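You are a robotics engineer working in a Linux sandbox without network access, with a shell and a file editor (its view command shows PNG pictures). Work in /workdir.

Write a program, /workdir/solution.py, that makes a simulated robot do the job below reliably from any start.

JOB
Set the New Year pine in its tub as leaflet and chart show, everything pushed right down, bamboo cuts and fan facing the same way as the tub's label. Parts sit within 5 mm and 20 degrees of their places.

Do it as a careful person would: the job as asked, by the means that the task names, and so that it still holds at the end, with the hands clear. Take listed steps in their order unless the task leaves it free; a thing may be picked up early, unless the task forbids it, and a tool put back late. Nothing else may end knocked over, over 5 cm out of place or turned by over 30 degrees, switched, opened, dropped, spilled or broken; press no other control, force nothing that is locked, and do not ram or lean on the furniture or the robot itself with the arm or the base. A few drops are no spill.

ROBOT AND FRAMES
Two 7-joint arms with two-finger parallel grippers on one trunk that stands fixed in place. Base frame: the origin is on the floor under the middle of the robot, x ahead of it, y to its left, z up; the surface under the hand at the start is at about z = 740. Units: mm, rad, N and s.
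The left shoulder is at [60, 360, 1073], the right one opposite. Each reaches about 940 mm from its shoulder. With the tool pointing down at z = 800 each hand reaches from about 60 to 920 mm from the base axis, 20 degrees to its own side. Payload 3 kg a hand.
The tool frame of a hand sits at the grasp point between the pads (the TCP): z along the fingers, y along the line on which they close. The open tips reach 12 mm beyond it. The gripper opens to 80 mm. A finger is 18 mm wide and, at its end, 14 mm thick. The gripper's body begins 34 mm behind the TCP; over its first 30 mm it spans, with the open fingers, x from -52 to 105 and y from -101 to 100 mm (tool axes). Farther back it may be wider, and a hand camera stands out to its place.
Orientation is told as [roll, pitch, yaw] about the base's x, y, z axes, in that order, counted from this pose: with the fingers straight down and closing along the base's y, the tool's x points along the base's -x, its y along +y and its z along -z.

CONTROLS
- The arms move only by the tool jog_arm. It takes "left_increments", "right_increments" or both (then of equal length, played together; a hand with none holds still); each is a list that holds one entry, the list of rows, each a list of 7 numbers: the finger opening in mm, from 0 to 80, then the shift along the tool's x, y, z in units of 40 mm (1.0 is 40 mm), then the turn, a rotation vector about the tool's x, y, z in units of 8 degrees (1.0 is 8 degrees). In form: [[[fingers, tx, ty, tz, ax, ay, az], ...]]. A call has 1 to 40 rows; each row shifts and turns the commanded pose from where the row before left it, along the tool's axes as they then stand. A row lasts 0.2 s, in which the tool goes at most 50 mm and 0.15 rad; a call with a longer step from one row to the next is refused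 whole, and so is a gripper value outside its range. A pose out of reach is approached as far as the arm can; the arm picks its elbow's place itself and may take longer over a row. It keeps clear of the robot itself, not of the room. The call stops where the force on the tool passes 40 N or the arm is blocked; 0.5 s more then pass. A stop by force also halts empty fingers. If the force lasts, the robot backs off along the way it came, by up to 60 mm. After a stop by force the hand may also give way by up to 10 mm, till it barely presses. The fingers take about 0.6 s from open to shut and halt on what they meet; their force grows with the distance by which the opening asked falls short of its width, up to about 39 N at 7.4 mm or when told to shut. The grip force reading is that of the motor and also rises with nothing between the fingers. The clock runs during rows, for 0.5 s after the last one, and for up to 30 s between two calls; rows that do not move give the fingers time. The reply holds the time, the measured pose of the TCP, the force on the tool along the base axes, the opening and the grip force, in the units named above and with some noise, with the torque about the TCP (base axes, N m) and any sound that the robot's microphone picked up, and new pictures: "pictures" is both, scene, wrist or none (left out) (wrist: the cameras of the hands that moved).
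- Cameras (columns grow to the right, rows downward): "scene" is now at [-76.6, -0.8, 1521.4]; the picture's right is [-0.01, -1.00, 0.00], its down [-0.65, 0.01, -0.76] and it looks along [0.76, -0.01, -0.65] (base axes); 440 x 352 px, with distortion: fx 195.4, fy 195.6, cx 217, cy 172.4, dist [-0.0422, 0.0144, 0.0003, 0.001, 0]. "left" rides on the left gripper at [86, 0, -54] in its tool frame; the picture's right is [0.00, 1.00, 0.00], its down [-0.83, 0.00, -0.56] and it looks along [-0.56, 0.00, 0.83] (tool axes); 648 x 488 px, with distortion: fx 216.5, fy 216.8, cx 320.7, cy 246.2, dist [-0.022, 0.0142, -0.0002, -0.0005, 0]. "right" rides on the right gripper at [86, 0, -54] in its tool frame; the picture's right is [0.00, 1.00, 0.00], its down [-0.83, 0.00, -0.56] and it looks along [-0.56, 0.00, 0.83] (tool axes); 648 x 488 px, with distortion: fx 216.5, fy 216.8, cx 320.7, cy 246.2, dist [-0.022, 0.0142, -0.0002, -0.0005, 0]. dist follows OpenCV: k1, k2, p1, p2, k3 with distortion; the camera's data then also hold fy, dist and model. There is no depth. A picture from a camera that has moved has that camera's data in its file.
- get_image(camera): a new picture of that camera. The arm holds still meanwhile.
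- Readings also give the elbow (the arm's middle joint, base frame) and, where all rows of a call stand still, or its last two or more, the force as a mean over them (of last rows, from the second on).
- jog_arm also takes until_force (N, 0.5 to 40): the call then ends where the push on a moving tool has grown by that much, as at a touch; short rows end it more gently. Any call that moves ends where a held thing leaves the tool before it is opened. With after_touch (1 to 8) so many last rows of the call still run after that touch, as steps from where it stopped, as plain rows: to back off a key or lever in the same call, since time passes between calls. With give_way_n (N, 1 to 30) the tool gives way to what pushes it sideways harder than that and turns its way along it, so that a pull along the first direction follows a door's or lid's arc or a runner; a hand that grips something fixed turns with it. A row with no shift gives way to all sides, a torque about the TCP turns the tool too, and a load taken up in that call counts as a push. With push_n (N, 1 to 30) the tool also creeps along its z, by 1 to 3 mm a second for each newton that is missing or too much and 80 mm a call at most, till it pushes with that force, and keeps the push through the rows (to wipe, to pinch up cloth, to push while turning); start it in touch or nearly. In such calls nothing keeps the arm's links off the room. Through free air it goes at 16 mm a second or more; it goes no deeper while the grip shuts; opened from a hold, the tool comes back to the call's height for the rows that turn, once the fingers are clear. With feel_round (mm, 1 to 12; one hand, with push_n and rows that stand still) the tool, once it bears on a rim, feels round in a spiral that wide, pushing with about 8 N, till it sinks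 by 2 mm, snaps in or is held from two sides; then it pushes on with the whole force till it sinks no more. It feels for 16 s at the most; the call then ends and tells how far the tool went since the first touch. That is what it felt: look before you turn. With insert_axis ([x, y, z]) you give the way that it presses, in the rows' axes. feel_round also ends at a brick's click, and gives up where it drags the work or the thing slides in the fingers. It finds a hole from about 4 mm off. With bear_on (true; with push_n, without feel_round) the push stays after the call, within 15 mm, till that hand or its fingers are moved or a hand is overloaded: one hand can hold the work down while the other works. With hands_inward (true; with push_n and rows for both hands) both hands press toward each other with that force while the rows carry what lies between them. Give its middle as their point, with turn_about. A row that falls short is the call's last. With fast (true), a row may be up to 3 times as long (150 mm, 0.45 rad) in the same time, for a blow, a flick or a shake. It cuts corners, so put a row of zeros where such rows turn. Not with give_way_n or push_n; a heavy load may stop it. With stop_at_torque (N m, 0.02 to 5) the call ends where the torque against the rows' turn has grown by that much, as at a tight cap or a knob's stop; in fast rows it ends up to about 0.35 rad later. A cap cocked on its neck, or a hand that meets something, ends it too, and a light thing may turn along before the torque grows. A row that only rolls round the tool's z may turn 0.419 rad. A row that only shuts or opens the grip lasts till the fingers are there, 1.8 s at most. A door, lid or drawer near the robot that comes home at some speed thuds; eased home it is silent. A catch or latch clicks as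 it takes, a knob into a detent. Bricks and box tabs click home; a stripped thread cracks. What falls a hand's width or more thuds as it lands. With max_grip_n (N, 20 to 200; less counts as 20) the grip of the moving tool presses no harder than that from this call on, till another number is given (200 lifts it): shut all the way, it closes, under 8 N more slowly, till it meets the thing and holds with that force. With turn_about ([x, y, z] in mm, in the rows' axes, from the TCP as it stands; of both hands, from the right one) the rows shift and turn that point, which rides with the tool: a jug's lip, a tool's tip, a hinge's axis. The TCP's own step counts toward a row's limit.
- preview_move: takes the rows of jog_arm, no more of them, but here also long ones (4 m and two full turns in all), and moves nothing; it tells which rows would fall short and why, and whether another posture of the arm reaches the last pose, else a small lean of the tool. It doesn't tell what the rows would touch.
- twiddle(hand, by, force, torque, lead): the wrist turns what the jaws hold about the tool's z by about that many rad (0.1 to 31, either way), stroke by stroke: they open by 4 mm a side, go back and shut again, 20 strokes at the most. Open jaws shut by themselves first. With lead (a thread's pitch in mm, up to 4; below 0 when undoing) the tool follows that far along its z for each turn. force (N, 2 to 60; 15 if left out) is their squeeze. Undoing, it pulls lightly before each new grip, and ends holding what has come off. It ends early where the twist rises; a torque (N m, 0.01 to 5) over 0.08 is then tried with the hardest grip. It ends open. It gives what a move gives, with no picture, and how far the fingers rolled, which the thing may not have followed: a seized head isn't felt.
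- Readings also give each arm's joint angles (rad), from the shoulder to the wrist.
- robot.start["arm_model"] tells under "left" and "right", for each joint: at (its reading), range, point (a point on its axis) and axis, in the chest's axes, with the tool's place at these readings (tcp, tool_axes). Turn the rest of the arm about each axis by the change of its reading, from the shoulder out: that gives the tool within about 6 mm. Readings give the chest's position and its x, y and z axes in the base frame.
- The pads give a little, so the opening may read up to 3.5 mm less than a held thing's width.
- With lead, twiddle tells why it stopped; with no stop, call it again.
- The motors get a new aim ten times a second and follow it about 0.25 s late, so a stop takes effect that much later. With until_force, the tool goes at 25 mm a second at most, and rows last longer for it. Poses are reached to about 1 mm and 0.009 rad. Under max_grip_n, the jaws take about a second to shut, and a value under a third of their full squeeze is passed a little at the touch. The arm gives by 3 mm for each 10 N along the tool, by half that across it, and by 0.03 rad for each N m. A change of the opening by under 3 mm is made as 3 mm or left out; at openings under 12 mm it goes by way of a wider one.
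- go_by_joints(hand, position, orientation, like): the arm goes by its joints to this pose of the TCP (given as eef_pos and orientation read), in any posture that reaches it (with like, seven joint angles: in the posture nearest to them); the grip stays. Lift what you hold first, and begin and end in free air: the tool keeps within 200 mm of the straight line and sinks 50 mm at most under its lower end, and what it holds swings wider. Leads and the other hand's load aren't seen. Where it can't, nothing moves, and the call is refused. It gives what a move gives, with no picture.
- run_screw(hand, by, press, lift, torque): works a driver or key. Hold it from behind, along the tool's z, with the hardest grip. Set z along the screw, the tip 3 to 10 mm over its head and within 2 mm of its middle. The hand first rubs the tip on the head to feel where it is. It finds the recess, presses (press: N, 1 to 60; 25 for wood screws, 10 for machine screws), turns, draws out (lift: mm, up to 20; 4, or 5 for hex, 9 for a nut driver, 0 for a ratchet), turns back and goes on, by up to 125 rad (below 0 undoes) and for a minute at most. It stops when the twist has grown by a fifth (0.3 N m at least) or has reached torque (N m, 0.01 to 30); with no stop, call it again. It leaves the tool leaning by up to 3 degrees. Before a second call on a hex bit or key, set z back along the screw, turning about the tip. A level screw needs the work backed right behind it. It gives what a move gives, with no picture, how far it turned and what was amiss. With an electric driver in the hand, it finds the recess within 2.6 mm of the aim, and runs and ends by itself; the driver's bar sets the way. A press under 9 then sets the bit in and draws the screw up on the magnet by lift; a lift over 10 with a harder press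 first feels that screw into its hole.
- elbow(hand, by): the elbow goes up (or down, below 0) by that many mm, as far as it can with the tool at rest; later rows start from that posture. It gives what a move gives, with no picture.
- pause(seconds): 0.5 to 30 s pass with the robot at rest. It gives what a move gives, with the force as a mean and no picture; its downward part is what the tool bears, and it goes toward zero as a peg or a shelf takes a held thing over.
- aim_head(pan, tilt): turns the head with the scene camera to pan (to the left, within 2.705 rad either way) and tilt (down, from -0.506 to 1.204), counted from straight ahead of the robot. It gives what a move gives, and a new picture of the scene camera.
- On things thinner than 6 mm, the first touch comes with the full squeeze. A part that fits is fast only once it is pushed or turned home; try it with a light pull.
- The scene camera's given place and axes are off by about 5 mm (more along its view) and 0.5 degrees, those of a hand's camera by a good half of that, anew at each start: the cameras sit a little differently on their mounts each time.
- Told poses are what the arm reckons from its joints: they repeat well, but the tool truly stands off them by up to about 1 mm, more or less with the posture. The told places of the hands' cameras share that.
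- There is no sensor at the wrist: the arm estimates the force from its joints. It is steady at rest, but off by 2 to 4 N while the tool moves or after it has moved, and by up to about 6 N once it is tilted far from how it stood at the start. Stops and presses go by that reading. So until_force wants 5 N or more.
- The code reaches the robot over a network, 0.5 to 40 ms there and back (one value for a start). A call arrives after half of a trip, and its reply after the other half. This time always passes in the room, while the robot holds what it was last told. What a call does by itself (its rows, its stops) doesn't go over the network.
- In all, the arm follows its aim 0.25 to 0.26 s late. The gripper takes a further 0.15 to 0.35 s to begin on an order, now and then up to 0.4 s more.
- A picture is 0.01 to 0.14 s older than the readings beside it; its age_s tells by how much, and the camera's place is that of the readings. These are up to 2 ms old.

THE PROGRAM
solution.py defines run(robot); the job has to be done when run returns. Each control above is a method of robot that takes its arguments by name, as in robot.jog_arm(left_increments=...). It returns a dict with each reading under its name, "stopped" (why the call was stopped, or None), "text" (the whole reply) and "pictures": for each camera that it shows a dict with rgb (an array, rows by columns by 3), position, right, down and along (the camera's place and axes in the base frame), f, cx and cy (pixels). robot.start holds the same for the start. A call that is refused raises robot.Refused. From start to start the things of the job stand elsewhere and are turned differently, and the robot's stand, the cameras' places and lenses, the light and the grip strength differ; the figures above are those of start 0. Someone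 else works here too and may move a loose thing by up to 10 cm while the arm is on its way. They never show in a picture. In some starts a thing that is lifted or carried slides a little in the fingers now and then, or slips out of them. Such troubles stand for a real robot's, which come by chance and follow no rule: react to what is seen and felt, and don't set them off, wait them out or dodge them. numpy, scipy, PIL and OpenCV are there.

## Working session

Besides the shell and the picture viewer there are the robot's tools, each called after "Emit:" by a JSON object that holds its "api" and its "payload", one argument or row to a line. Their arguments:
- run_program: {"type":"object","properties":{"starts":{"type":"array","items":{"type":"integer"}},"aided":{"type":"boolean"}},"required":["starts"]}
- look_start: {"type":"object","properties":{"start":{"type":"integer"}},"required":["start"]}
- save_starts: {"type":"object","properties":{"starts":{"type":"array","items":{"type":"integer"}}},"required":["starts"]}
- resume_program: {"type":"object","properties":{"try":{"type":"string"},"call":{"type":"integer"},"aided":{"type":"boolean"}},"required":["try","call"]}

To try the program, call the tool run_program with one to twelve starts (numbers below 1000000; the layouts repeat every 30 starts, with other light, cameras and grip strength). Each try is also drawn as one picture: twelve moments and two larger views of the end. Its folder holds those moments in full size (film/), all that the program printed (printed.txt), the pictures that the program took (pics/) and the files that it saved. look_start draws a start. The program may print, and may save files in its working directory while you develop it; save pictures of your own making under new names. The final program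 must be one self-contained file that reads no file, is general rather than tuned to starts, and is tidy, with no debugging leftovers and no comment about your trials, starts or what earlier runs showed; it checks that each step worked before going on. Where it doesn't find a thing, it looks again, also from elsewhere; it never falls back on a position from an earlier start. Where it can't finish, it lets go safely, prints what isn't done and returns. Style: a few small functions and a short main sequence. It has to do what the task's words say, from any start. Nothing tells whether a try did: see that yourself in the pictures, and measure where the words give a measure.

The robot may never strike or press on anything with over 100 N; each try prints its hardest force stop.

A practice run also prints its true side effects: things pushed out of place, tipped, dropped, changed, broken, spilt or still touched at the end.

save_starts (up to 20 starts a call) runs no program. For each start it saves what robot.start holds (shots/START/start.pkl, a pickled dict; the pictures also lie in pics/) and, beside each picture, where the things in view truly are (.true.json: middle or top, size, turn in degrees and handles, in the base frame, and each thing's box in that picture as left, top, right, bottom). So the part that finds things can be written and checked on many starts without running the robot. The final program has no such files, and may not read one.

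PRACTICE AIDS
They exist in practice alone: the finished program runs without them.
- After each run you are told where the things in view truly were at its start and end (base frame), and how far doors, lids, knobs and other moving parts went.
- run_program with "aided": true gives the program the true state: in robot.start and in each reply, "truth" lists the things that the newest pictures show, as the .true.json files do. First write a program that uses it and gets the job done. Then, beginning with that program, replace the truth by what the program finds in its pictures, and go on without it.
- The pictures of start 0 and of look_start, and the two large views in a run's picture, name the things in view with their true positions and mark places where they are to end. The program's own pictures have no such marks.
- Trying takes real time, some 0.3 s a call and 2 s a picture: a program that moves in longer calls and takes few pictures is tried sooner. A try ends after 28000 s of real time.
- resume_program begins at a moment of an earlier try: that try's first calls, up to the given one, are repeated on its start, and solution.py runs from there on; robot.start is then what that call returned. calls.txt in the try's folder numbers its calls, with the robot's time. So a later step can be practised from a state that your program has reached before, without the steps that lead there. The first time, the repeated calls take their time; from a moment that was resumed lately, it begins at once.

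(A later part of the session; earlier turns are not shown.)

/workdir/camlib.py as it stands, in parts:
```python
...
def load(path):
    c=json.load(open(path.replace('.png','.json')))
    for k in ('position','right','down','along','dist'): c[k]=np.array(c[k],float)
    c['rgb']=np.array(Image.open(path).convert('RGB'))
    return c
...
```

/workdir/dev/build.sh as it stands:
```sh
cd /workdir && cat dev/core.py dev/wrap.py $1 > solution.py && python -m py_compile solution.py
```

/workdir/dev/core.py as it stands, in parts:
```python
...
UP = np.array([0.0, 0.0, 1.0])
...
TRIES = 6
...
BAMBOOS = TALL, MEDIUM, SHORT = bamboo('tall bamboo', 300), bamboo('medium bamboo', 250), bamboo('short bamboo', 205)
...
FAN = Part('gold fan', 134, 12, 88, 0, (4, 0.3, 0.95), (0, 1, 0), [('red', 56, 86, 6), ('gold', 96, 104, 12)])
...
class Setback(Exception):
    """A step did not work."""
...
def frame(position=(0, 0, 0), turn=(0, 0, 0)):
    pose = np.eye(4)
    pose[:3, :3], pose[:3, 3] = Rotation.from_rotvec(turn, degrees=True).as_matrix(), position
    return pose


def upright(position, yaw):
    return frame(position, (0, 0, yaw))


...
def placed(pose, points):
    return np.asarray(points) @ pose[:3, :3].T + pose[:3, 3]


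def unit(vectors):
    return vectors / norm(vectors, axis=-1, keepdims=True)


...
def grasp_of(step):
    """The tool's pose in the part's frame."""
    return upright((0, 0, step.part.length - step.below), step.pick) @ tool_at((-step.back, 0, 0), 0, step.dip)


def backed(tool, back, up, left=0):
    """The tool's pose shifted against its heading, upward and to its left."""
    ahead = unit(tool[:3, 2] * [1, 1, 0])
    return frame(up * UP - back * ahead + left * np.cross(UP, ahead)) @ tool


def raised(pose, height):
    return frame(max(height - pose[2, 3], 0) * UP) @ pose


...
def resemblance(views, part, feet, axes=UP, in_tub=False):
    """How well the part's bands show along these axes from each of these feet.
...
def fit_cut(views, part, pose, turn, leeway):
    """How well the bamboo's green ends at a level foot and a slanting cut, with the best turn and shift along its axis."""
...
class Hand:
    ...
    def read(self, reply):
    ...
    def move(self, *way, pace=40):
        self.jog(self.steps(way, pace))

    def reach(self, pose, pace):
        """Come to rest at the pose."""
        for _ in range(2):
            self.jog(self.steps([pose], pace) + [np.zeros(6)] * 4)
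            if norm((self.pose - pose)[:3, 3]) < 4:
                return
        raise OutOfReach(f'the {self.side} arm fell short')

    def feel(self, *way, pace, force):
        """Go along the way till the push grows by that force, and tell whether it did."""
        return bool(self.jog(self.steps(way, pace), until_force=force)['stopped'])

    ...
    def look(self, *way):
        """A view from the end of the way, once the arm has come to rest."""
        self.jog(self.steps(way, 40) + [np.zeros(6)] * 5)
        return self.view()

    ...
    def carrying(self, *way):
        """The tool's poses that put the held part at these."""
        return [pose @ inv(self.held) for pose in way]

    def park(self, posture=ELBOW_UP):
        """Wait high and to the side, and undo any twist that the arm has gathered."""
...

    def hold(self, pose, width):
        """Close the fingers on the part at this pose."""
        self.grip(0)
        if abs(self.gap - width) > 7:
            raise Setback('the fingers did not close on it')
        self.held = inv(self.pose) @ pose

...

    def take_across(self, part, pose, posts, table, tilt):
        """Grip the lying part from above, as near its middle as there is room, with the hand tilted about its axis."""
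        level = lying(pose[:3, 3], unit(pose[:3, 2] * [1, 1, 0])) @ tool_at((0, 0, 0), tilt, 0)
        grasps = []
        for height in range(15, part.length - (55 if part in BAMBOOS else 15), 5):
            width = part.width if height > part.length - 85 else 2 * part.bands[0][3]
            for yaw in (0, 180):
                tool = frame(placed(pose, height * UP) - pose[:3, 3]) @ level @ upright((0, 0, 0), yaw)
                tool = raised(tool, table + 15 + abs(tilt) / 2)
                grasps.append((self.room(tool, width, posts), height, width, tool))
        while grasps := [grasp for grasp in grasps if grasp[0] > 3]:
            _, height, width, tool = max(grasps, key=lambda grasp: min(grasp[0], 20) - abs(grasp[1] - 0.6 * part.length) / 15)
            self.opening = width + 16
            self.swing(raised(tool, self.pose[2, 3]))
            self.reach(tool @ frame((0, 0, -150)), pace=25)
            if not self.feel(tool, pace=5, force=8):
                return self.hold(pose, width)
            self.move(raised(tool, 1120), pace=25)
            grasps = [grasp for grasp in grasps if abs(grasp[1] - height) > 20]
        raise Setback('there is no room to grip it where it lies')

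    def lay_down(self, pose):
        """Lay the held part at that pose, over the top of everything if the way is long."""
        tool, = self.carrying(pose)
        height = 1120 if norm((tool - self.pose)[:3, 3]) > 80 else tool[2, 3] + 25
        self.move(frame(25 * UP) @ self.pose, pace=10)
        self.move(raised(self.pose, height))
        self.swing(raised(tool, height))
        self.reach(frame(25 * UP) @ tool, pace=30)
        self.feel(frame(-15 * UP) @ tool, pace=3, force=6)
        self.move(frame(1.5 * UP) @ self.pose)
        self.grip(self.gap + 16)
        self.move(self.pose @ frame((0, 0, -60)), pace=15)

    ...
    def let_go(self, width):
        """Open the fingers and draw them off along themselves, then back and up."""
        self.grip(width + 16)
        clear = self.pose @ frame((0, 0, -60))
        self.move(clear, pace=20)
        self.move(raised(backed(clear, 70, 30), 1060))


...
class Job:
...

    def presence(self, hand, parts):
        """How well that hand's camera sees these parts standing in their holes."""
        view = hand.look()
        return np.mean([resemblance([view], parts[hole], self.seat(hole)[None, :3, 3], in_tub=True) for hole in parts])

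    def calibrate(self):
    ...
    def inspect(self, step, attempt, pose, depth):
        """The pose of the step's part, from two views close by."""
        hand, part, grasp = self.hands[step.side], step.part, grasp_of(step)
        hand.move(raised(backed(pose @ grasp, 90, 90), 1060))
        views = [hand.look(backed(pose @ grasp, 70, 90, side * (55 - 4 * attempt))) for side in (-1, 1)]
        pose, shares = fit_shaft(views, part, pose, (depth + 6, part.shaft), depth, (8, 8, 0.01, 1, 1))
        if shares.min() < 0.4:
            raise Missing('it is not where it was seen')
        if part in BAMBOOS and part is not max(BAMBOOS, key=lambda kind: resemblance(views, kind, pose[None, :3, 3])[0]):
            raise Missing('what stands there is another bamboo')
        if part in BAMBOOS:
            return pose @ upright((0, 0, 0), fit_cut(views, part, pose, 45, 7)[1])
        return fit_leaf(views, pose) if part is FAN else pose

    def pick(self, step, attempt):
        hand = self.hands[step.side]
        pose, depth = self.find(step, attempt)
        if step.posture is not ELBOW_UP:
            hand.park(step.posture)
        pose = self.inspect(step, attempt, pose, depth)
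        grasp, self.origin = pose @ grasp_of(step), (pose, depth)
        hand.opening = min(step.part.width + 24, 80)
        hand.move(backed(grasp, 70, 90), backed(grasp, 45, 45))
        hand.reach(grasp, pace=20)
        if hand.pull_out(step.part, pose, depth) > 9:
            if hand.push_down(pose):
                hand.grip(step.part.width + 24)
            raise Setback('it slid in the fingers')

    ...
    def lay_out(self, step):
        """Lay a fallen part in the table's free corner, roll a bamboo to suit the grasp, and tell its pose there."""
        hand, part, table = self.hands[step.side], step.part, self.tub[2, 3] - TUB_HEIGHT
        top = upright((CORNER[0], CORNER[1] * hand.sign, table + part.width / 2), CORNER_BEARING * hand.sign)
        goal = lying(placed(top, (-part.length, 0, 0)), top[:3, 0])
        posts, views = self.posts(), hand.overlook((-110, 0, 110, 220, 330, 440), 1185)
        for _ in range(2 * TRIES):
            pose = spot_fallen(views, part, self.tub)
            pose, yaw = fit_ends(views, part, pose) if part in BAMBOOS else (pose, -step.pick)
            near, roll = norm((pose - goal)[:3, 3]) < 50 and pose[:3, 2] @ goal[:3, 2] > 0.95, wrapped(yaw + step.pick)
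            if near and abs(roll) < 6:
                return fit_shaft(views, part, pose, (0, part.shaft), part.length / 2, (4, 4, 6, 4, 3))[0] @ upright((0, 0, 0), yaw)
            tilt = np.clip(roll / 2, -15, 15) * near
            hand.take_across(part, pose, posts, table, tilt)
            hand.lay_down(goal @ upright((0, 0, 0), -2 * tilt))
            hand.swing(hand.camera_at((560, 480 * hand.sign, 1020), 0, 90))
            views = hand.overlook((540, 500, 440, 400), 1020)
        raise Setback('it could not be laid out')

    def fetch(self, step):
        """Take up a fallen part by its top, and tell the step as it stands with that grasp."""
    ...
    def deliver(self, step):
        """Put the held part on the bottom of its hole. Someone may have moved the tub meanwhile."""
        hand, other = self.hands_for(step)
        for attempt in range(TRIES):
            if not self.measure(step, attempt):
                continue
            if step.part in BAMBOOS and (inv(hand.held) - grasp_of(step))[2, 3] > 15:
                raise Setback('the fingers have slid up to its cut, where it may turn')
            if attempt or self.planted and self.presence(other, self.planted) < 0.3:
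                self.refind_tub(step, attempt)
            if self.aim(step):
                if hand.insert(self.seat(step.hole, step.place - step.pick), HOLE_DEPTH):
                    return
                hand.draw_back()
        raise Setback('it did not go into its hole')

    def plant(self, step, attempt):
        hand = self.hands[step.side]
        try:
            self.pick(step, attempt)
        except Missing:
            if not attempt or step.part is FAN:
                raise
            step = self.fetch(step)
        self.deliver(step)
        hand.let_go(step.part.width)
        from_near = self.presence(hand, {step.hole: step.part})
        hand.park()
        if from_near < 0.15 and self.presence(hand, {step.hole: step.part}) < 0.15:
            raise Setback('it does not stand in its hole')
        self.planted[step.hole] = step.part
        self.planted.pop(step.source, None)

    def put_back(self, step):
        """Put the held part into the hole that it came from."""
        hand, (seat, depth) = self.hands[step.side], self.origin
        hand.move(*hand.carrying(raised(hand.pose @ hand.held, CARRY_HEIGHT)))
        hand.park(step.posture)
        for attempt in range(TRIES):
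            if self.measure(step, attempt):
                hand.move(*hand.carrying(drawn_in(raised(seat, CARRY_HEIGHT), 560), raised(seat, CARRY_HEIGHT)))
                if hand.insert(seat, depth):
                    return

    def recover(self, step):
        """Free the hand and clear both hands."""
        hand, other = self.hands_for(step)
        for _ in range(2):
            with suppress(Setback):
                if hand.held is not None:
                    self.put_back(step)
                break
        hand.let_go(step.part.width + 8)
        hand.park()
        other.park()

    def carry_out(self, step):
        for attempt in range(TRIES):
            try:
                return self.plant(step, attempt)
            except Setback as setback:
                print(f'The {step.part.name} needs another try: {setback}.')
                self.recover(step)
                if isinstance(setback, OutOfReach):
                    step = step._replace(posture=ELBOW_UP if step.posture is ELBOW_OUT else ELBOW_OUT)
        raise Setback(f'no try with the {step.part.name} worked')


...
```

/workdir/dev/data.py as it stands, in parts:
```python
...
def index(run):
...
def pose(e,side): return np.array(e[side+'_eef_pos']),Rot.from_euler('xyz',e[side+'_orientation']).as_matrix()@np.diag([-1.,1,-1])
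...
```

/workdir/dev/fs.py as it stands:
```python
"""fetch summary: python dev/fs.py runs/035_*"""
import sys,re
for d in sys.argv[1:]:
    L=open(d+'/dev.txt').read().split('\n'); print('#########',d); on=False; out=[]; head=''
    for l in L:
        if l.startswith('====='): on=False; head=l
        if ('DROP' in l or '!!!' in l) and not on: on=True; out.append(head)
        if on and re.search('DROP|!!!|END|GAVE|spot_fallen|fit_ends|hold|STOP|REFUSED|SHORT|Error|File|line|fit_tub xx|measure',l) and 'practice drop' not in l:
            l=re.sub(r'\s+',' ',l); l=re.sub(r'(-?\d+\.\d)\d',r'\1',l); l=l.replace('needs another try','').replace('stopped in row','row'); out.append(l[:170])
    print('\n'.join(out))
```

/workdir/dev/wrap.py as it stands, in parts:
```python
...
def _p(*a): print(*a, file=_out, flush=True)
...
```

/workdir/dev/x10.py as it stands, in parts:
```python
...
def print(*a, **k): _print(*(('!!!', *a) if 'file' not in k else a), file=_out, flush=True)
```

```bash
cd /workdir && python - <<'E'
import pickle,numpy as np
L,E=pickle.load(open('runs/035_start188/log.pkl','rb'))
for l in L:
    if 700<=l['n']<=709: print(l['n'],l['call'],l['right_eef_pos'],np.round(np.degrees(l['right_orientation'])),l['right_wrist_force'],l['right_finger_gap'],l['stopped'],[ (t['centre'],t['tilt'],t['yaw']) for t in l['truth'] if 'berry' in t['name']])
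E
python dev/fs.py runs/035_start19[012]
```

```text
700 jog_arm [681.7, -368.5, 754.5] [  0.  -0. -88.] [-2.2, 0.1, 1.5] 27.8 None [([678.0, -305.0, 759.0], 92, -178.0)]
701 jog_arm [681.7, -368.5, 754.5] [  0.  -0. -88.] [-2.2, 0.0, 1.5] 10.9 None [([680.0, -305.0, 759.0], 92, -178.0)]
702 jog_arm [681.2, -368.5, 779.0] [  0.  -0. -88.] [-0.6, 1.4, 0.8] 10.9 None [([680.0, -305.0, 783.0], 92, -178.0)]
703 jog_arm [682.5, -368.6, 1119.2] [  0.  -0. -88.] [-1.5, -0.5, 0.9] 10.9 None [([681.0, -305.0, 1124.0], 92, -178.0)]
704 jog_arm [620.3, -449.2, 1118.7] [  0.  -3. 102.] [-1.3, 1.9, -0.7] 10.9 None [([633.0, -512.0, 1121.0], 95, 13.0)]
705 jog_arm [621.3, -448.7, 786.9] [  0.  -3. 102.] [-1.2, 0.1, 0.6] 10.9 None [([635.0, -511.0, 789.0], 95, 14.0)]
706 jog_arm [620.2, -449.4, 752.5] [  0.  -3. 102.] [-2.3, 0.4, 1.1] 10.2 stopped in row 14 (right hand): the force on the tool passed its limit at 40 N (the readings are from after the stop); the commanded pose is now the measured one [([634.0, -512.0, 759.0], 91, 13.0)]
707 jog_arm [619.9, -449.5, 753.3] [  0.  -3. 102.] [-1.1, 0.3, 0.3] 10.2 None [([634.0, -512.0, 760.0], 91, 13.0)]
708 jog_arm [619.9, -449.5, 753.4] [  0.  -3. 102.] [-1.0, 0.4, 0.4] 26.2 None [([637.0, -511.0, 759.0], 92, 13.0)]
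709 jog_arm [620.5, -452.1, 813.2] [  0.  -3. 102.] [-1.1, -0.7, 1.0] 26.2 None [([620.0, -516.0, 759.0], 92, 15.0)]
######### runs/035_start190
===== 0 tall bamboo left 57.5
!!! The tall bamboo : it slipped out of the fingers.
 51 SHORT left [ 5.3 13.7 -0.8] [ 728.5 356.4 1089.3] [0.04, 0.14, -0.02, 2.06, 0.45, 0.41, -0.59]
 72 hold at [766.1 358.7 996.1] gap 29.1 on part [ -2.7 0.2 247.7 ] 
 81 measure foot off [-1.0 -2.3 0.8] lean [0.4 0.8] gap 29.1 
 END [0.1 1. 0. ] tilt 0 yaw -2.0 [790.0, 1090.0] tub [770.0, -3.0] -30.0
===== 1 short bamboo left 155.2
 DROP at [ 685. -14.7 1053.8]
!!! The short bamboo : it was not found.
!!! The short bamboo : it was not found.
 GAVE UP [([689.0, -17.0, 942.0], 0, -122.0)]
===== 5 pine sprig left 646.4
 DROP at [584. 150.6 946.4]
 495 spot_fallen foot [497.7 153.3 757.8] lean [57.1 2.1] yaw 2.2 | mid-true [-3.9 1.2 2.4] tilt 90 yaw 1.0 score 0.6 (1.9s)
 499 hold at [562.1 155.5 759.1] gap 10.9 on part [ 1.6 -0.3 64.4] 
 516 spot_fallen foot [611.1 393.0 758.4] lean [ 9.8 56.4] yaw 80.1 | mid-true [-1.3 -0.9 -0.1] tilt 90 yaw 78.0 score 0.7 
 520 hold at [648.6 574.5 756.2] gap 38.6 on part [ -2.2 1.0 183.7] 
 529 measure foot off [-1.4 2.6 -1.3] lean [ 0.0 -0.8] gap 38.4 
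 END [0.1 1.9 0.5 ] tilt 2 yaw -9.0 [789.0, 996.0] tub [770.0, -3.0] -30.0
===== 7 purple rosette right 912.0
 DROP at [ 542.5 -150.6 857.0]
 630 hold at [ 541.1 -151.9 835.4] gap 46.7 on part [-2.7 -0.4 87. ] 
 639 measure foot off [ 1.9 0.2 -7.4] lean [-0.6 -0.3 ] gap 46.7 
 END [-0.5 -1. -0.5] tilt 0 yaw -27.0 [790.0, 887.0] tub [770.0, -3.0] -30.0
===== 9 plum blossom sprig right 1067.9
 DROP at [ 768.1 56.6 1009.1]
!!! The plum blossom sprig : it was not found.
!!! f, way, pace)
 File "solution.py", line 418, in steps
 File "scipy/spatial/transform/_rotation.pyx", line 1159, in scipy.spatial.transform._rotation.Rotation.from_matrix
 raise LinAlgError("SVD did not converge")
numpy.linalg.LinAlgError: SVD did not converge
######### runs/035_start191
===== 2 medium bamboo left 176.8
 DROP at [ 590.2 32.4 1101.4]
 163 hold at [548.1 112.7 948.3] gap 28.8 on part [ -2.5 2. 200.1] 
 172 measure foot off [ 0.5 -1.7 -8.3] lean [0.1 0.3] gap 28.8 
 END [-0.8 1.0 0. ] tilt 0 yaw 5.0 [790.0, 1040.0] tub [735.0, -50.0] 15.0
===== 5 pine sprig left 410.4
 DROP at [ 583.8 150.4 1073.3]
!!! The pine sprig : it was not found.
!!! The pine sprig : it was not found.
 GAVE UP [([772.0, -99.0, 893.0], 2, -65.0), ([974.0, -299.0, 20.0], 90, -118.0)]
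===== 7 purple rosette right 670.7
 DROP at [ 628.4 -132.4 989.4]
!!! The purple rosette : it was not found.
!!! The purple rosette : it was not found.
 GAVE UP [([296.0, -332.0, 16.0], 76, 110.0)]
===== 9 plum blossom sprig right 898.0
 DROP at [ 636.3 -192.6 1093.5]
 671 spot_fallen foot [ 686.6 -291.9 746.1] lean [-8.0 55.3] yaw 98.3 | mid-true [-3.2 6.5 7.7] tilt 90 yaw -85.0 score 0.4 (1.7s)
!!! The plum blossom sprig : there is no room to grip it where it lies.
!!! f, way, pace)
 File "solution.py", line 418, in steps
 File "scipy/spatial/transform/_rotation.pyx", line 1159, in scipy.spatial.transform._rotation.Rotation.from_matrix
 raise LinAlgError("SVD did not converge")
numpy.linalg.LinAlgError: SVD did not converge
######### runs/035_start192
===== 2 medium bamboo left 182.6
 DROP at [ 632.3 92.6 1099.2]
 163 hold at [559. 96.6 948.1] gap 29.0 on part [ -2.5 1. 199.6] 
 172 measure foot off [-0.8 2.6 -6.8] lean [ 0.3 -0.7] gap 28.9 
 END [1.1 0.8 0. ] tilt 0 yaw 13.0 [790.0, 1040.0] tub [760.0, -3.0] -6.0
===== 5 pine sprig left 413.7
 DROP at [582.9 149.6 949.1]
 336 spot_fallen foot [461.8 142.5 761.1] lean [56.9 6.2] yaw -173.8 | mid-true [-2.3 -0.2 0.7] tilt 90 yaw 6.0 score 0.5 (1.8s)
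 340 hold at [560.5 152.6 760.1] gap 11.3 on part [ 0.6 -0.7 99.2] 
 357 spot_fallen foot [616.1 408.2 758.2] lean [10.0 56.4 ] yaw 79.9 | mid-true [ 0.1 -1.8 -0.4] tilt 90 yaw 78.0 score 0.7 
 361 hold at [654.4 591.2 756.2] gap 38.4 on part [ -3.0 1.0 183.2] 
 370 measure foot off [-3.3 3.4 -1.6 ] lean [ 0.7 -0.9] gap 38.3 
 END [-1.0 3.4 0.5 ] tilt 2 yaw -41.0 [789.0, 996.0] tub [760.0, -3.0] -6.0
===== 8 red berry sprig right 741.0
 DROP at [ 670.7 -116.3 1042.4]
!!! The red berry sprig : it was not found.
!!! The red berry sprig : it was not found.
 GAVE UP [([1192.0, 675.0, 19.0], 92, 59.0)]
===== 9 plum blossom sprig right 900.9
!!! The New Year pine is set up.
```

```bash
cd /workdir
python - <<'E'
s=open('dev/core.py').read()
s=s.replace("""    ahead = unit(tool[:3, 2] * [1, 1, 0])
""","""    ahead = unit(np.cross(tool[:3, 1], UP))
""")
s=s.replace("fit_cut(views, part, pose, 45, 7)[1]","fit_cut(views, part, pose, 60, 14)[1]")
s=s.replace('''    def lay_down(self, pose):
        """Lay the held part at that pose, over the top of everything if the way is long."""
        tool, = self.carrying(pose)
''','''    def lay_down(self, pose, lowest):
        """Lay the held part at that pose, over the top of everything if the way is long."""
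        tool, = self.carrying(pose)
''').replace("self.feel(frame(-15 * UP) @ tool, pace=3, force=6)","self.feel(raised(frame(-15 * UP) @ tool, lowest), pace=3, force=6)")
s=s.replace("def take_across(self, part, pose, posts, table, tilt):","def take_across(self, part, pose, posts, lowest, tilt):")
s=s.replace("""                tool = frame(placed(pose, height * UP) - pose[:3, 3]) @ level @ upright((0, 0, 0), yaw)
                tool = raised(tool, table + 15 + abs(tilt) / 2)
""","""                tool = raised(frame(height * pose[:3, 2]) @ level @ upright((0, 0, 0), yaw), lowest)
""")
s=s.replace("""            hand.take_across(part, pose, posts, table, tilt)
            hand.lay_down(goal @ upright((0, 0, 0), -2 * tilt))
""","""            lowest = table + 15 + abs(tilt) / 2  # keeps the finger tips off the table
            hand.take_across(part, pose, posts, lowest, tilt)
            hand.lay_down(goal @ upright((0, 0, 0), -2 * tilt), lowest)
""")
a=s.index("    def plant(self, step, attempt):"); b=s.index("    def put_back(self, step):")
s=s[:a]+'''    def check(self, step):
        """Tell whether the part stands in its hole, and turn a bamboo there till its cut faces the label's way."""
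        hand, part, seat = self.hands[step.side], step.part, self.seat(step.hole)
        grasp = grasp_of(step._replace(pick=step.place))
        hand.move(raised(backed(seat @ grasp, 110, 90), 1060))
        for _ in range(TRIES):
            views = [hand.look(backed(seat @ grasp, 100, 100, side)) for side in (-40, 40)]
            if resemblance(views, part, seat[None, :3, 3], in_tub=True) < 0.15:
                return False
            yaw = fit_cut(views, part, seat, 90, 7)[1] if part in BAMBOOS else 0
            if abs(yaw) < 9:
                return True
            start, end = (seat @ upright((0, 0, 0), np.clip(turn / 2, -10, 10)) for turn in (yaw, -yaw))
            hand.close_in(start @ grasp, part.width)
            hand.hold(start, part.width)
            hand.move(end @ grasp, pace=15)
            hand.let_go(part.width)
        return False

    def take(self, step, attempt):
        """Take the part from where it stands or lies. Tells the step as it stands with that grasp, or None if it is done."""
        try:
            self.pick(step, attempt)
            return step
        except Missing:
            if attempt and self.check(step):
                return None
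            if not attempt or step.part is FAN:
                raise
        return self.fetch(step)

    def plant(self, step, attempt):
        hand = self.hands[step.side]
        if as_held := self.take(step, attempt):
            self.deliver(as_held)
            hand.let_go(step.part.width)
            if not self.check(step):
                raise Setback('it does not stand in its hole')
        hand.park()
        self.planted[step.hole] = step.part
        self.planted.pop(step.source, None)

'''+s[b:]
s=s.replace("""        grasp, self.origin = pose @ grasp_of(step), (pose, depth)
        hand.opening = min(step.part.width + 24, 80)
        hand.move(backed(grasp, 70, 90), backed(grasp, 45, 45))
        hand.reach(grasp, pace=20)
""","""        self.origin = pose, depth
        hand.close_in(pose @ grasp_of(step), step.part.width)
""")
s=s.replace('''    def hold(self, pose, width):
''','''    def close_in(self, grasp, width):
        """Bring the open fingers round a standing part of that width."""
        self.opening = width + 24
        self.move(backed(grasp, 70, 90), backed(grasp, 45, 45))
        self.reach(grasp, pace=20)

    def hold(self, pose, width):
''')
s=s.replace("hand.opening = min(step.part.width + 24, 80)","hand.opening = step.part.width + 24")
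s=s.replace('''    def presence(self, hand, parts):
        """How well that hand's camera sees these parts standing in their holes."""
        view = hand.look()
        return np.mean([resemblance([view], parts[hole], self.seat(hole)[None, :3, 3], in_tub=True) for hole in parts])
''','''    def presence(self, views, parts):
        """How well the views show these parts standing in their holes."""
        return np.mean([resemblance(views, parts[hole], self.seat(hole)[None, :3, 3], in_tub=True) for hole in parts])
''').replace("self.presence(other, self.planted)","self.presence([other.look()], self.planted)").replace("if resemblance(views, part, seat[None, :3, 3], in_tub=True) < 0.15:","if self.presence(views, {step.hole: part}) < 0.15:")
open('dev/core.py','w').write(s)
E
cat dev/m4.py
```

```text
from mock import *
import geo
from geo import cyl,box,part,fingers,BODY
NAME={0:'tall',1:'short',2:'medium',3:'pineR',4:'pineL',5:'pineL',6:'fan',7:'rosette',8:'berry',9:'plum'}
HOME={0:(770,360),1:(770,280),2:(770,200),3:(771,-199),4:(770,-359),6:(630,220),7:(630,-320),8:(630,-220),9:(770,-280)}
def cloud(n):
    G=np.stack(np.meshgrid(np.arange(-34,35,2.),np.arange(-34,35,2.),np.arange(0,301,5.)),-1).reshape(-1,3); d=part(G,n,0,0,0); return G[(d<=0.01)&(d>-1.2)][::3]
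CL={n:cloud(n) for n in set(NAME.values())}
def clear(k,tub,step=None):
    tr=run_step(k,tub,step); TI=inv(upright((*tub[:2],0),tub[2])); n=NAME[k]; R={}
    planted={}
    for j in range(k):
        planted[STEPS[j].hole]=NAME[j]; planted.pop(STEPS[j].source,None)
    planted.pop(STEPS[k].source,None)
    for name,side,T,q,gap,held in tr[::2]:
        H=placed(T,np.vstack([BODY[::2],fingers(gap)[::7]])); sets=[('hand',H)]
        if held is not None and 'insert' not in name: sets.append(('part',placed(T@held,CL[n])))
        for what,P in sets:
            Q=placed(TI,P); D={}
            for j,h in HOME.items():
                if j>k: D['home '+NAME[j]]=part(P,NAME[j],*h,748).min()
            for hole,m in planted.items(): D[m]=part(Q,m,*HOLES[hole][:2],790).min()
            if what=='hand' or 'pick' not in name:
                D['tub']=cyl(Q,0,0,90,740,840).min(); D['table']=box(P,[517,-600,700],[1100,600,740]).min()
                D['holders']=min(box(P,lo,hi).min() for lo,hi in (([745,165,740],[795,395,782]),([745,-395,740],[795,-165,782]),([605,195,740],[655,245,782]),([605,-350,740],[655,-190,782])))
            if what=='hand' and held is None and side==STEPS[k].side:
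                own=part(Q,n,*HOLES[STEPS[k].hole][:2],790) if 'pick' not in name and 'find' not in name else part(Q,n,*HOLES['rosette'][:2],790) if k==5 else part(P,n,*HOME[k],748)
                if gap>STEPS[k].part.width+5: D['own']=own.min()
            for o,d in D.items():
                key=(name,what,o)
                if d<R.get(key,99): R[key]=d
    return R
if __name__=='__main__':
    exec(sys.argv[2] if len(sys.argv)>2 else '')
    TT=[(x,y,w) for x,y in ((692,-48),(692,45),(770,-48),(770,45)) for w in (-35,35)]
    for k in eval(sys.argv[1]):
        W={}
        for t in TT:
            for key,d in clear(k,t).items():
                if d<W.get(key,(99,))[0]: W[key]=(d,t)
        print(k,NAME[k],np.array(sorted(margin(run_step(k,t))[0] for t in TUBS)[:4]))
        for key,(d,t) in sorted(W.items(),key=lambda x:x[1][0])[:6]:
            if d<14: print('    ',round(d,1),*key,t)
```

```bash
cd /workdir && python - <<'E'
s=open('dev/core.py').read()
a=s.index("    def check(self, step):"); b=s.index("    def put_back(self, step):")
s=s[:a]+'''    def check(self, step):
        """Tell whether the part stands in its hole, and turn a bamboo there till its cut faces the label's way."""
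        hand, part, seat = self.hands[step.side], step.part, self.seat(step.hole)
        grasp = grasp_of(step._replace(pick=step.place))
        hand.move(raised(backed(seat @ grasp, 110, 90), 1060))
        for _ in range(TRIES):
            views = [hand.look(backed(seat @ grasp, 100, 100, side)) for side in (-40, 40)]
            stands = self.presence(views, {step.hole: part}) > 0.15
            yaw = fit_cut(views, part, seat, 90, 7)[1] if stands and part in BAMBOOS else 0
            if abs(yaw) < 9:
                hand.park()
                return stands
            start, end = (seat @ upright((0, 0, 0), np.clip(turn / 2, -10, 10)) for turn in (yaw, -yaw))
            hand.close_in(start @ grasp, part.width)
            hand.hold(start, part.width)
            hand.move(end @ grasp, pace=15)
            hand.let_go(part.width)
        raise Setback('its cut does not face the right way')

    def take(self, step, attempt):
        """Take the part from where it stands or lies, and tell the step as it stands with that grasp."""
        try:
            self.pick(step, attempt)
        except Missing:
            if not attempt or step.part is FAN:
                raise
            return self.fetch(step)
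        return step

    def plant(self, step, attempt):
        if attempt and self.check(step):  # it may have dropped into its hole
            return
        self.deliver(self.take(step, attempt))
        self.hands[step.side].let_go(step.part.width)
        if not self.check(step):
            raise Setback('it does not stand in its hole')

'''+s[b:]
s=s.replace("""                return self.plant(step, attempt)
""","""                self.plant(step, attempt)
                self.planted[step.hole] = step.part
                return self.planted.pop(step.source, None)
""")
s=s.replace("""        hand.let_go(step.part.width + 8)
        hand.park()
""","""        hand.let_go(step.part.width + 8)
        hand.park(step.posture)
""")
open('dev/core.py','w').write(s)
m=open('dev/m4.py').read()
m=m.replace("if what=='hand' or 'pick' not in name:","if what=='hand' or 'pick' not in name:").replace("if 'pick' not in name and 'find' not in name else","if 'pick' not in name and 'find' not in name else")
open('dev/m4.py','w').write(m)
E
grep -n "presence\|fit_cut" dev/mock.py dev/wrap.py | cut -c1-150; cd dev; (python m4.py "[0,1,2,3,4]" > /tmp/a.txt 2>&1 &  python m4.py "[5,6,7,8,9]" > /tmp/b.txt 2>&1; wait); cat /tmp/a.txt /tmp/b.txt
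```

```text
dev/mock.py:56:    core.spot_part=lambda *a: (1,np.array([*feet[k],748.])); core.fit_shaft=lambda v,p,pose,*a:(pose,np.ones(2)); core.fit_leaf=lambda 
dev/wrap.py:66:_spy('resemblance', lambda r, *a: f'{r.max():.2f}' if len(r) > 2000 else _S.update(res=r.max())); _spy('presence', lambda r, *a: f'{r:.
dev/wrap.py:68:_spy('fit_leaf', lambda r, *a: f'{_yaw(r):.1f}'); _spy('fit_cut', lambda r, *a: np.array(r).round())
0 tall [0.25 0.25 0.25 0.25]
     7.9 take.pick.close_in.reach hand own (692, -48, -35)
     8.0 let_go hand own (692, -48, 35)
1 short [0.15 0.15 0.16 0.16]
     6.9 insert hand tall (770, 45, 35)
     6.9 insert.feel hand tall (692, -48, -35)
     6.9 insert.push_down.<genexpr>.feel hand tall (692, 45, 35)
     8.0 let_go hand own (770, 45, 35)
     10.3 take.pick.pull_out hand home medium (692, -48, -35)
     10.4 let_go hand tall (692, 45, -35)
2 medium [0.25 0.25 0.25 0.25]
     7.1 insert.push_down.<genexpr>.feel hand short (692, -48, -35)
     8.1 let_go hand own (770, -48, -35)
     12.0 take.pick.close_in.reach hand own (692, -48, -35)
     13.4 insert.push_down.<genexpr>.feel hand tall (692, -48, -35)
3 pineR [-0.52  0.25  0.25  0.25]
     4.1 insert.push_down.<genexpr>.feel hand short (692, 45, 35)
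     8.0 let_go hand own (692, -48, 35)
     12.1 take.pick.close_in.reach hand own (692, -48, -35)
4 pineL [0.25 0.25 0.25 0.25]
     8.0 let_go hand own (770, -48, -35)
     11.1 take.pick.close_in.reach hand own (692, -48, -35)
5 pineL [0.24 0.25 0.25 0.25]
     2.4 insert.push_down.<genexpr>.feel hand medium (692, 45, 35)
     3.0 insert.feel hand medium (692, -48, -35)
     6.8 take.pick.close_in.reach hand own (692, -48, -35)
     8.0 let_go hand own (770, -48, -35)
     9.3 let_go hand medium (770, -48, -35)
     12.5 insert hand medium (692, -48, -35)
6 fan [-0.14 -0.14 -0.12 -0.12]
     1.7 insert.push_down.<genexpr>.feel hand tub (770, 45, -35)
     4.3 insert.push_down.<genexpr>.feel hand short (770, -48, -35)
     4.3 insert hand short (692, -48, 35)
     4.3 insert.feel hand short (692, -48, 35)
     5.7 insert.push_down.<genexpr>.feel hand medium (770, -48, -35)
     5.7 insert hand medium (692, -48, 35)
7 rosette [0.1 0.1 0.1 0.1]
     8.0 let_go hand own (692, -48, 35)
     11.0 let_go hand home berry (770, -48, 35)
     12.0 take.pick.close_in.reach hand own (692, -48, -35)
8 berry [0.06 0.16 0.25 0.25]
     5.5 insert.push_down.<genexpr>.feel hand fan (692, -48, 35)
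     6.5 let_go hand own (692, 45, 35)
     8.5 insert.push_down.<genexpr>.feel hand pineR (692, 45, -35)
     9.1 insert.feel hand pineR (692, -48, -35)
     9.1 insert hand pineR (692, 45, -35)
     10.5 take.pick.close_in.reach hand own (692, -48, -35)
9 plum [-0.61  0.25  0.25  0.25]
     5.7 insert.push_down.<genexpr>.feel hand berry (692, 45, -35)
     6.1 insert.push_down.<genexpr>.feel hand fan (692, 45, -35)
     8.0 let_go hand own (692, -48, -35)
     8.5 insert.feel hand medium (770, 45, 35)
     8.5 insert.push_down.<genexpr>.feel hand medium (770, -48, 35)
     9.9 let_go hand medium (770, -48, 35)
```

```bash
cd /workdir/dev && python mock.py "[3,6,9,5,7,8]"
```

```text
3 [-0.52  0.25  0.25  0.25  0.25  0.25  0.25  0.25  0.25  0.25  0.25  0.25] ((np.float64(-0.52), 'q4', 'check.look', 'r'), (770, 45, 35)) ((np.float64(0.25), 'q4', 'measure.look', 'l'), (692, -48, 35))
6 [-0.14 -0.14 -0.12 -0.12  0.23  0.23  0.24  0.25  0.25  0.25  0.25  0.25] ((np.float64(-0.14), 'q7', 'aim.look', 'l'), (692, 45, 35)) ((np.float64(-0.12), 'q7', 'aim.look', 'l'), (770, -48, 35))
9 [-0.61  0.25  0.25  0.25  0.25  0.25  0.25  0.25  0.25  0.25  0.25  0.25] ((np.float64(-0.61), 'q4', 'check.look', 'r'), (770, 45, -35)) ((np.float64(0.25), 'q4', 'measure.look', 'l'), (692, 45, -35))
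5 [0.24 0.25 0.25 0.25 0.25 0.25 0.25 0.25 0.25 0.25 0.25 0.25] ((np.float64(0.24), 'q4', 'check.look', 'l'), (770, 45, -35)) ((np.float64(0.25), 'q4', 'measure.look', 'r'), (692, -48, 35))
7 [0.1 0.1 0.1 0.1 0.1 0.1 0.1 0.1 0.1 0.1 0.1 0.1] ((np.float64(0.1), 'q7', 'measure.look', 'r'), (692, -48, -35)) ((np.float64(0.1), 'q7', 'measure.look', 'r'), (692, 45, -35))
8 [0.06 0.16 0.25 0.25 0.25 0.25 0.25 0.25 0.25 0.25 0.25 0.25] ((np.float64(0.06), 'q1', 'insert.push_down.<genexpr>.feel', 'r'), (770, -48, 35)) ((np.float64(0.25), 'q4', 'measure.look', 'l'), (692, -48, 0))
```

```bash
cd /workdir && python - <<'E'
s=open('dev/core.py').read()
s=s.replace("hand.move(raised(backed(seat @ grasp, 110, 90), 1060))","hand.move(raised(backed(seat @ grasp, 90, 90), 1060))").replace("backed(seat @ grasp, 100, 100, side)) for side in (-40, 40)","backed(seat @ grasp, 75, 90, side)) for side in (-35, 35)")
open('dev/core.py','w').write(s)
E
cat > dev/x12.py <<'E'

# ---- practice only: also check each hole while it is still empty
_plant12 = Job.plant
def _plant(self, step, attempt):
    if not attempt:
        self.hands[step.side].park(step.posture); _p('    EMPTY'); self.check(step)
    return _plant12(self, step, attempt)
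Job.plant = _plant
E
cd dev; python mock.py "[3,9]"; cd ..; sh dev/build.sh dev/x12.py
```

```text
3 [-0.47  0.25  0.25  0.25  0.25  0.25  0.25  0.25  0.25  0.25  0.25  0.25] ((np.float64(-0.47), 'q4', 'check.look', 'r'), (770, 45, 35)) ((np.float64(0.25), 'q4', 'measure.look', 'l'), (692, -48, 35))
9 [-0.54  0.25  0.25  0.25  0.25  0.25  0.25  0.25  0.25  0.25  0.25  0.25] ((np.float64(-0.54), 'q4', 'check.look', 'r'), (770, 45, -35)) ((np.float64(0.25), 'q4', 'measure.look', 'l'), (692, 45, -35))
```

Emit:
{"api": "run_program", "payload": {
  "starts": [194,195,196,197,198,199],
  "aided": true
}}

```text
start 194: the program ran to its end; ended at 822 s after 557 calls; force stops 0; side effects: none; picture: runs/036_start194/film.png
truly, at the start (base frame, mm): straw tub middle [703.0, -1.0, 790.0], turned -85.0 degrees; tall bamboo middle [770.0, 360.0, 898.0], turned -90.0 degrees; medium bamboo middle [770.0, 200.0, 873.0], turned -90.0 degrees; short bamboo middle [770.0, 280.0, 850.0], turned -90.0 degrees; pine sprig middle [772.0, -199.0, 851.0], turned -90.0 degrees; pine sprig middle [770.0, -358.0, 851.0], turned -90.0 degrees; gold fan middle [629.0, 220.0, 815.0], turned -90.0 degrees; plum blossom sprig middle [770.0, -280.0, 839.0], turned -90.0 degrees; red berry sprig middle [630.0, -220.0, 829.0], turned -90.0 degrees; purple rosette middle [630.0, -320.0, 796.0], turned -90.0 degrees
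truly, at the end (base frame, mm): straw tub middle [703.0, -1.0, 790.0], turned -85.0 degrees; tall bamboo middle [748.0, 4.0, 940.0], turned -82.0 degrees; medium bamboo middle [713.0, 19.0, 915.0], turned -83.0 degrees; short bamboo middle [716.0, -18.0, 892.0], turned -86.0 degrees; pine sprig middle [728.0, -59.0, 892.0], turned -75.0 degrees; pine sprig middle [718.0, 60.0, 892.0], turned -91.0 degrees; gold fan middle [688.0, -2.0, 857.0], turned -85.0 degrees; plum blossom sprig middle [669.0, 48.0, 881.0], turned -78.0 degrees; red berry sprig middle [680.0, -55.0, 871.0], turned -77.0 degrees; purple rosette middle [646.0, -7.0, 838.0], turned -95.0 degrees
The New Year pine is set up.

start 195: the program ran to its end; ended at 271 s after 175 calls; force stops 0; side effects: none; picture: runs/036_start195/film.png
truly, at the start (base frame, mm): straw tub middle [695.0, -20.0, 790.0], turned -76.0 degrees; tall bamboo middle [770.0, 360.0, 898.0], turned -90.0 degrees; medium bamboo middle [770.0, 200.0, 873.0], turned -90.0 degrees; short bamboo middle [770.0, 280.0, 850.0], turned -90.0 degrees; pine sprig middle [772.0, -199.0, 851.0], turned -90.0 degrees; pine sprig middle [770.0, -358.0, 851.0], turned -90.0 degrees; gold fan middle [629.0, 220.0, 815.0], turned -90.0 degrees; plum blossom sprig middle [770.0, -280.0, 839.0], turned -90.0 degrees; red berry sprig middle [630.0, -220.0, 829.0], turned -90.0 degrees; purple rosette middle [630.0, -320.0, 796.0], turned -90.0 degrees
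truly, at the end (base frame, mm): straw tub middle [695.0, -20.0, 790.0], turned -76.0 degrees; tall bamboo middle [740.0, -8.0, 940.0], turned -78.0 degrees; medium bamboo middle [770.0, 200.0, 873.0], turned -90.0 degrees; short bamboo middle [770.0, 280.0, 850.0], turned -90.0 degrees; pine sprig middle [772.0, -199.0, 851.0], turned -90.0 degrees; pine sprig middle [770.0, -358.0, 851.0], turned -90.0 degrees; gold fan middle [629.0, 220.0, 815.0], turned -90.0 degrees; plum blossom sprig middle [770.0, -280.0, 839.0], turned -90.0 degrees; red berry sprig middle [630.0, -220.0, 829.0], turned -90.0 degrees; purple rosette middle [630.0, -320.0, 796.0], turned -90.0 degrees
The short bamboo needs another try: the fingers did not close on it.
The short bamboo needs another try: the fingers did not close on it.
The short bamboo needs another try: the fingers did not close on it.
The short bamboo needs another try: the fingers did not close on it.
The short bamboo needs another try: the fingers did not close on it.
The short bamboo needs another try: the fingers did not close on it.
Stopped: no try with the short bamboo worked. Not planted: short bamboo, medium bamboo, pine sprig, gold fan, purple rosette, red berry sprig, plum blossom sprig.

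start 196: the program ran to its end; ended at 874 s after 590 calls; force stops 0; side effects: none; picture: runs/036_start196/film.png
truly, at the start (base frame, mm): straw tub middle [705.0, 13.0, 790.0], turned -77.0 degrees; tall bamboo middle [770.0, 360.0, 898.0], turned -90.0 degrees; medium bamboo middle [770.0, 200.0, 873.0], turned -90.0 degrees; short bamboo middle [770.0, 280.0, 850.0], turned -90.0 degrees; pine sprig middle [772.0, -198.0, 851.0], turned -90.0 degrees; pine sprig middle [770.0, -358.0, 851.0], turned -90.0 degrees; gold fan middle [629.0, 220.0, 815.0], turned -90.0 degrees; plum blossom sprig middle [770.0, -280.0, 839.0], turned -90.0 degrees; red berry sprig middle [630.0, -220.0, 829.0], turned -90.0 degrees; purple rosette middle [630.0, -320.0, 796.0], turned -90.0 degrees
truly, at the end (base frame, mm): straw tub middle [705.0, 13.0, 790.0], turned -77.0 degrees; tall bamboo middle [750.0, 24.0, 940.0], turned -79.0 degrees; medium bamboo middle [713.0, 34.0, 915.0], turned -77.0 degrees; short bamboo middle [721.0, -2.0, 892.0], turned -76.0 degrees; pine sprig middle [737.0, -41.0, 892.0], turned -68.0 degrees; pine sprig middle [712.0, 76.0, 892.0], turned -82.0 degrees; gold fan middle [690.0, 10.0, 857.0], turned -77.0 degrees; plum blossom sprig middle [667.0, 57.0, 881.0], turned -80.0 degrees; red berry sprig middle [689.0, -44.0, 871.0], turned -69.0 degrees; purple rosette middle [650.0, 1.0, 838.0], turned -84.0 degrees
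The short bamboo needs another try: it slipped out of the fingers.
The New Year pine is set up.

start 197: the program ran to its end; ended at 282 s after 186 calls; force stops 0; side effects: none; picture: runs/036_start197/film.png
truly, at the start (base frame, mm): straw tub middle [766.0, -25.0, 790.0], turned -63.0 degrees; tall bamboo middle [770.0, 360.0, 898.0], turned -90.0 degrees; medium bamboo middle [770.0, 200.0, 873.0], turned -90.0 degrees; short bamboo middle [770.0, 280.0, 850.0], turned -90.0 degrees; pine sprig middle [772.0, -199.0, 851.0], turned -90.0 degrees; pine sprig middle [770.0, -358.0, 851.0], turned -90.0 degrees; gold fan middle [629.0, 220.0, 815.0], turned -90.0 degrees; plum blossom sprig middle [770.0, -280.0, 839.0], turned -90.0 degrees; red berry sprig middle [630.0, -220.0, 829.0], turned -90.0 degrees; purple rosette middle [630.0, -320.0, 796.0], turned -90.0 degrees
truly, at the end (base frame, mm): straw tub middle [766.0, -25.0, 790.0], turned -63.0 degrees; tall bamboo middle [808.0, -3.0, 940.0], turned -68.0 degrees; medium bamboo middle [770.0, 200.0, 873.0], turned -90.0 degrees; short bamboo middle [770.0, 280.0, 850.0], turned -90.0 degrees; pine sprig middle [772.0, -199.0, 851.0], turned -90.0 degrees; pine sprig middle [770.0, -358.0, 851.0], turned -90.0 degrees; gold fan middle [629.0, 220.0, 815.0], turned -90.0 degrees; plum blossom sprig middle [770.0, -280.0, 839.0], turned -90.0 degrees; red berry sprig middle [630.0, -220.0, 829.0], turned -90.0 degrees; purple rosette middle [630.0, -320.0, 796.0], turned -90.0 degrees
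The short bamboo needs another try: the fingers did not close on it.
The short bamboo needs another try: the fingers did not close on it.
The short bamboo needs another try: the fingers did not close on it.
The short bamboo needs another try: the fingers did not close on it.
The short bamboo needs another try: the fingers did not close on it.
The short bamboo needs another try: the fingers did not close on it.
Stopped: no try with the short bamboo worked. Not planted: short bamboo, medium bamboo, pine sprig, gold fan, purple rosette, red berry sprig, plum blossom sprig.

start 198: the program ran to its end; ended at 262 s after 175 calls; force stops 0; side effects: none; picture: runs/036_start198/film.png
truly, at the start (base frame, mm): straw tub middle [725.0, 38.0, 790.0], turned -94.0 degrees; tall bamboo middle [770.0, 360.0, 898.0], turned -90.0 degrees; medium bamboo middle [770.0, 200.0, 873.0], turned -90.0 degrees; short bamboo middle [770.0, 280.0, 850.0], turned -90.0 degrees; pine sprig middle [772.0, -199.0, 851.0], turned -90.0 degrees; pine sprig middle [770.0, -358.0, 851.0], turned -90.0 degrees; gold fan middle [629.0, 220.0, 815.0], turned -90.0 degrees; plum blossom sprig middle [770.0, -280.0, 839.0], turned -90.0 degrees; red berry sprig middle [630.0, -220.0, 829.0], turned -90.0 degrees; purple rosette middle [630.0, -320.0, 796.0], turned -90.0 degrees
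truly, at the end (base frame, mm): straw tub middle [725.0, 38.0, 790.0], turned -94.0 degrees; tall bamboo middle [771.0, 35.0, 940.0], turned -94.0 degrees; medium bamboo middle [770.0, 200.0, 873.0], turned -90.0 degrees; short bamboo middle [770.0, 280.0, 850.0], turned -90.0 degrees; pine sprig middle [772.0, -199.0, 851.0], turned -90.0 degrees; pine sprig middle [770.0, -358.0, 851.0], turned -90.0 degrees; gold fan middle [629.0, 220.0, 815.0], turned -90.0 degrees; plum blossom sprig middle [770.0, -280.0, 839.0], turned -90.0 degrees; red berry sprig middle [630.0, -220.0, 829.0], turned -90.0 degrees; purple rosette middle [630.0, -320.0, 796.0], turned -90.0 degrees
The short bamboo needs another try: the fingers did not close on it.
The short bamboo needs another try: the fingers did not close on it.
The short bamboo needs another try: the fingers did not close on it.
The short bamboo needs another try: the fingers did not close on it.
The short bamboo needs another try: the fingers did not close on it.
The short bamboo needs another try: the fingers did not close on it.
Stopped: no try with the short bamboo worked. Not planted: short bamboo, medium bamboo, pine sprig, gold fan, purple rosette, red berry sprig, plum blossom sprig.

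start 199: the program ran to its end; ended at 263 s after 175 calls; force stops 0; side effects: none; picture: runs/036_start199/film.png
truly, at the start (base frame, mm): straw tub middle [721.0, 15.0, 790.0], turned -116.0 degrees; tall bamboo middle [770.0, 360.0, 898.0], turned -90.0 degrees; medium bamboo middle [770.0, 200.0, 873.0], turned -90.0 degrees; short bamboo middle [770.0, 280.0, 850.0], turned -90.0 degrees; pine sprig middle [772.0, -199.0, 851.0], turned -90.0 degrees; pine sprig middle [770.0, -358.0, 851.0], turned -90.0 degrees; gold fan middle [629.0, 220.0, 815.0], turned -90.0 degrees; plum blossom sprig middle [770.0, -280.0, 839.0], turned -90.0 degrees; red berry sprig middle [630.0, -220.0, 829.0], turned -90.0 degrees; purple rosette middle [630.0, -320.0, 796.0], turned -90.0 degrees
truly, at the end (base frame, mm): straw tub middle [721.0, 15.0, 790.0], turned -116.0 degrees; tall bamboo middle [762.0, -5.0, 940.0], turned -117.0 degrees; medium bamboo middle [770.0, 200.0, 873.0], turned -90.0 degrees; short bamboo middle [770.0, 280.0, 850.0], turned -90.0 degrees; pine sprig middle [772.0, -199.0, 851.0], turned -90.0 degrees; pine sprig middle [770.0, -358.0, 851.0], turned -90.0 degrees; gold fan middle [629.0, 220.0, 815.0], turned -90.0 degrees; plum blossom sprig middle [770.0, -280.0, 839.0], turned -90.0 degrees; red berry sprig middle [630.0, -220.0, 829.0], turned -90.0 degrees; purple rosette middle [630.0, -320.0, 796.0], turned -90.0 degrees
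The short bamboo needs another try: the fingers did not close on it.
The short bamboo needs another try: the fingers did not close on it.
The short bamboo needs another try: the fingers did not close on it.
The short bamboo needs another try: the fingers did not close on it.
The short bamboo needs another try: the fingers did not close on it.
The short bamboo needs another try: the fingers did not close on it.
Stopped: no try with the short bamboo worked. Not planted: short bamboo, medium bamboo, pine sprig, gold fan, purple rosette, red berry sprig, plum blossom sprig.
```

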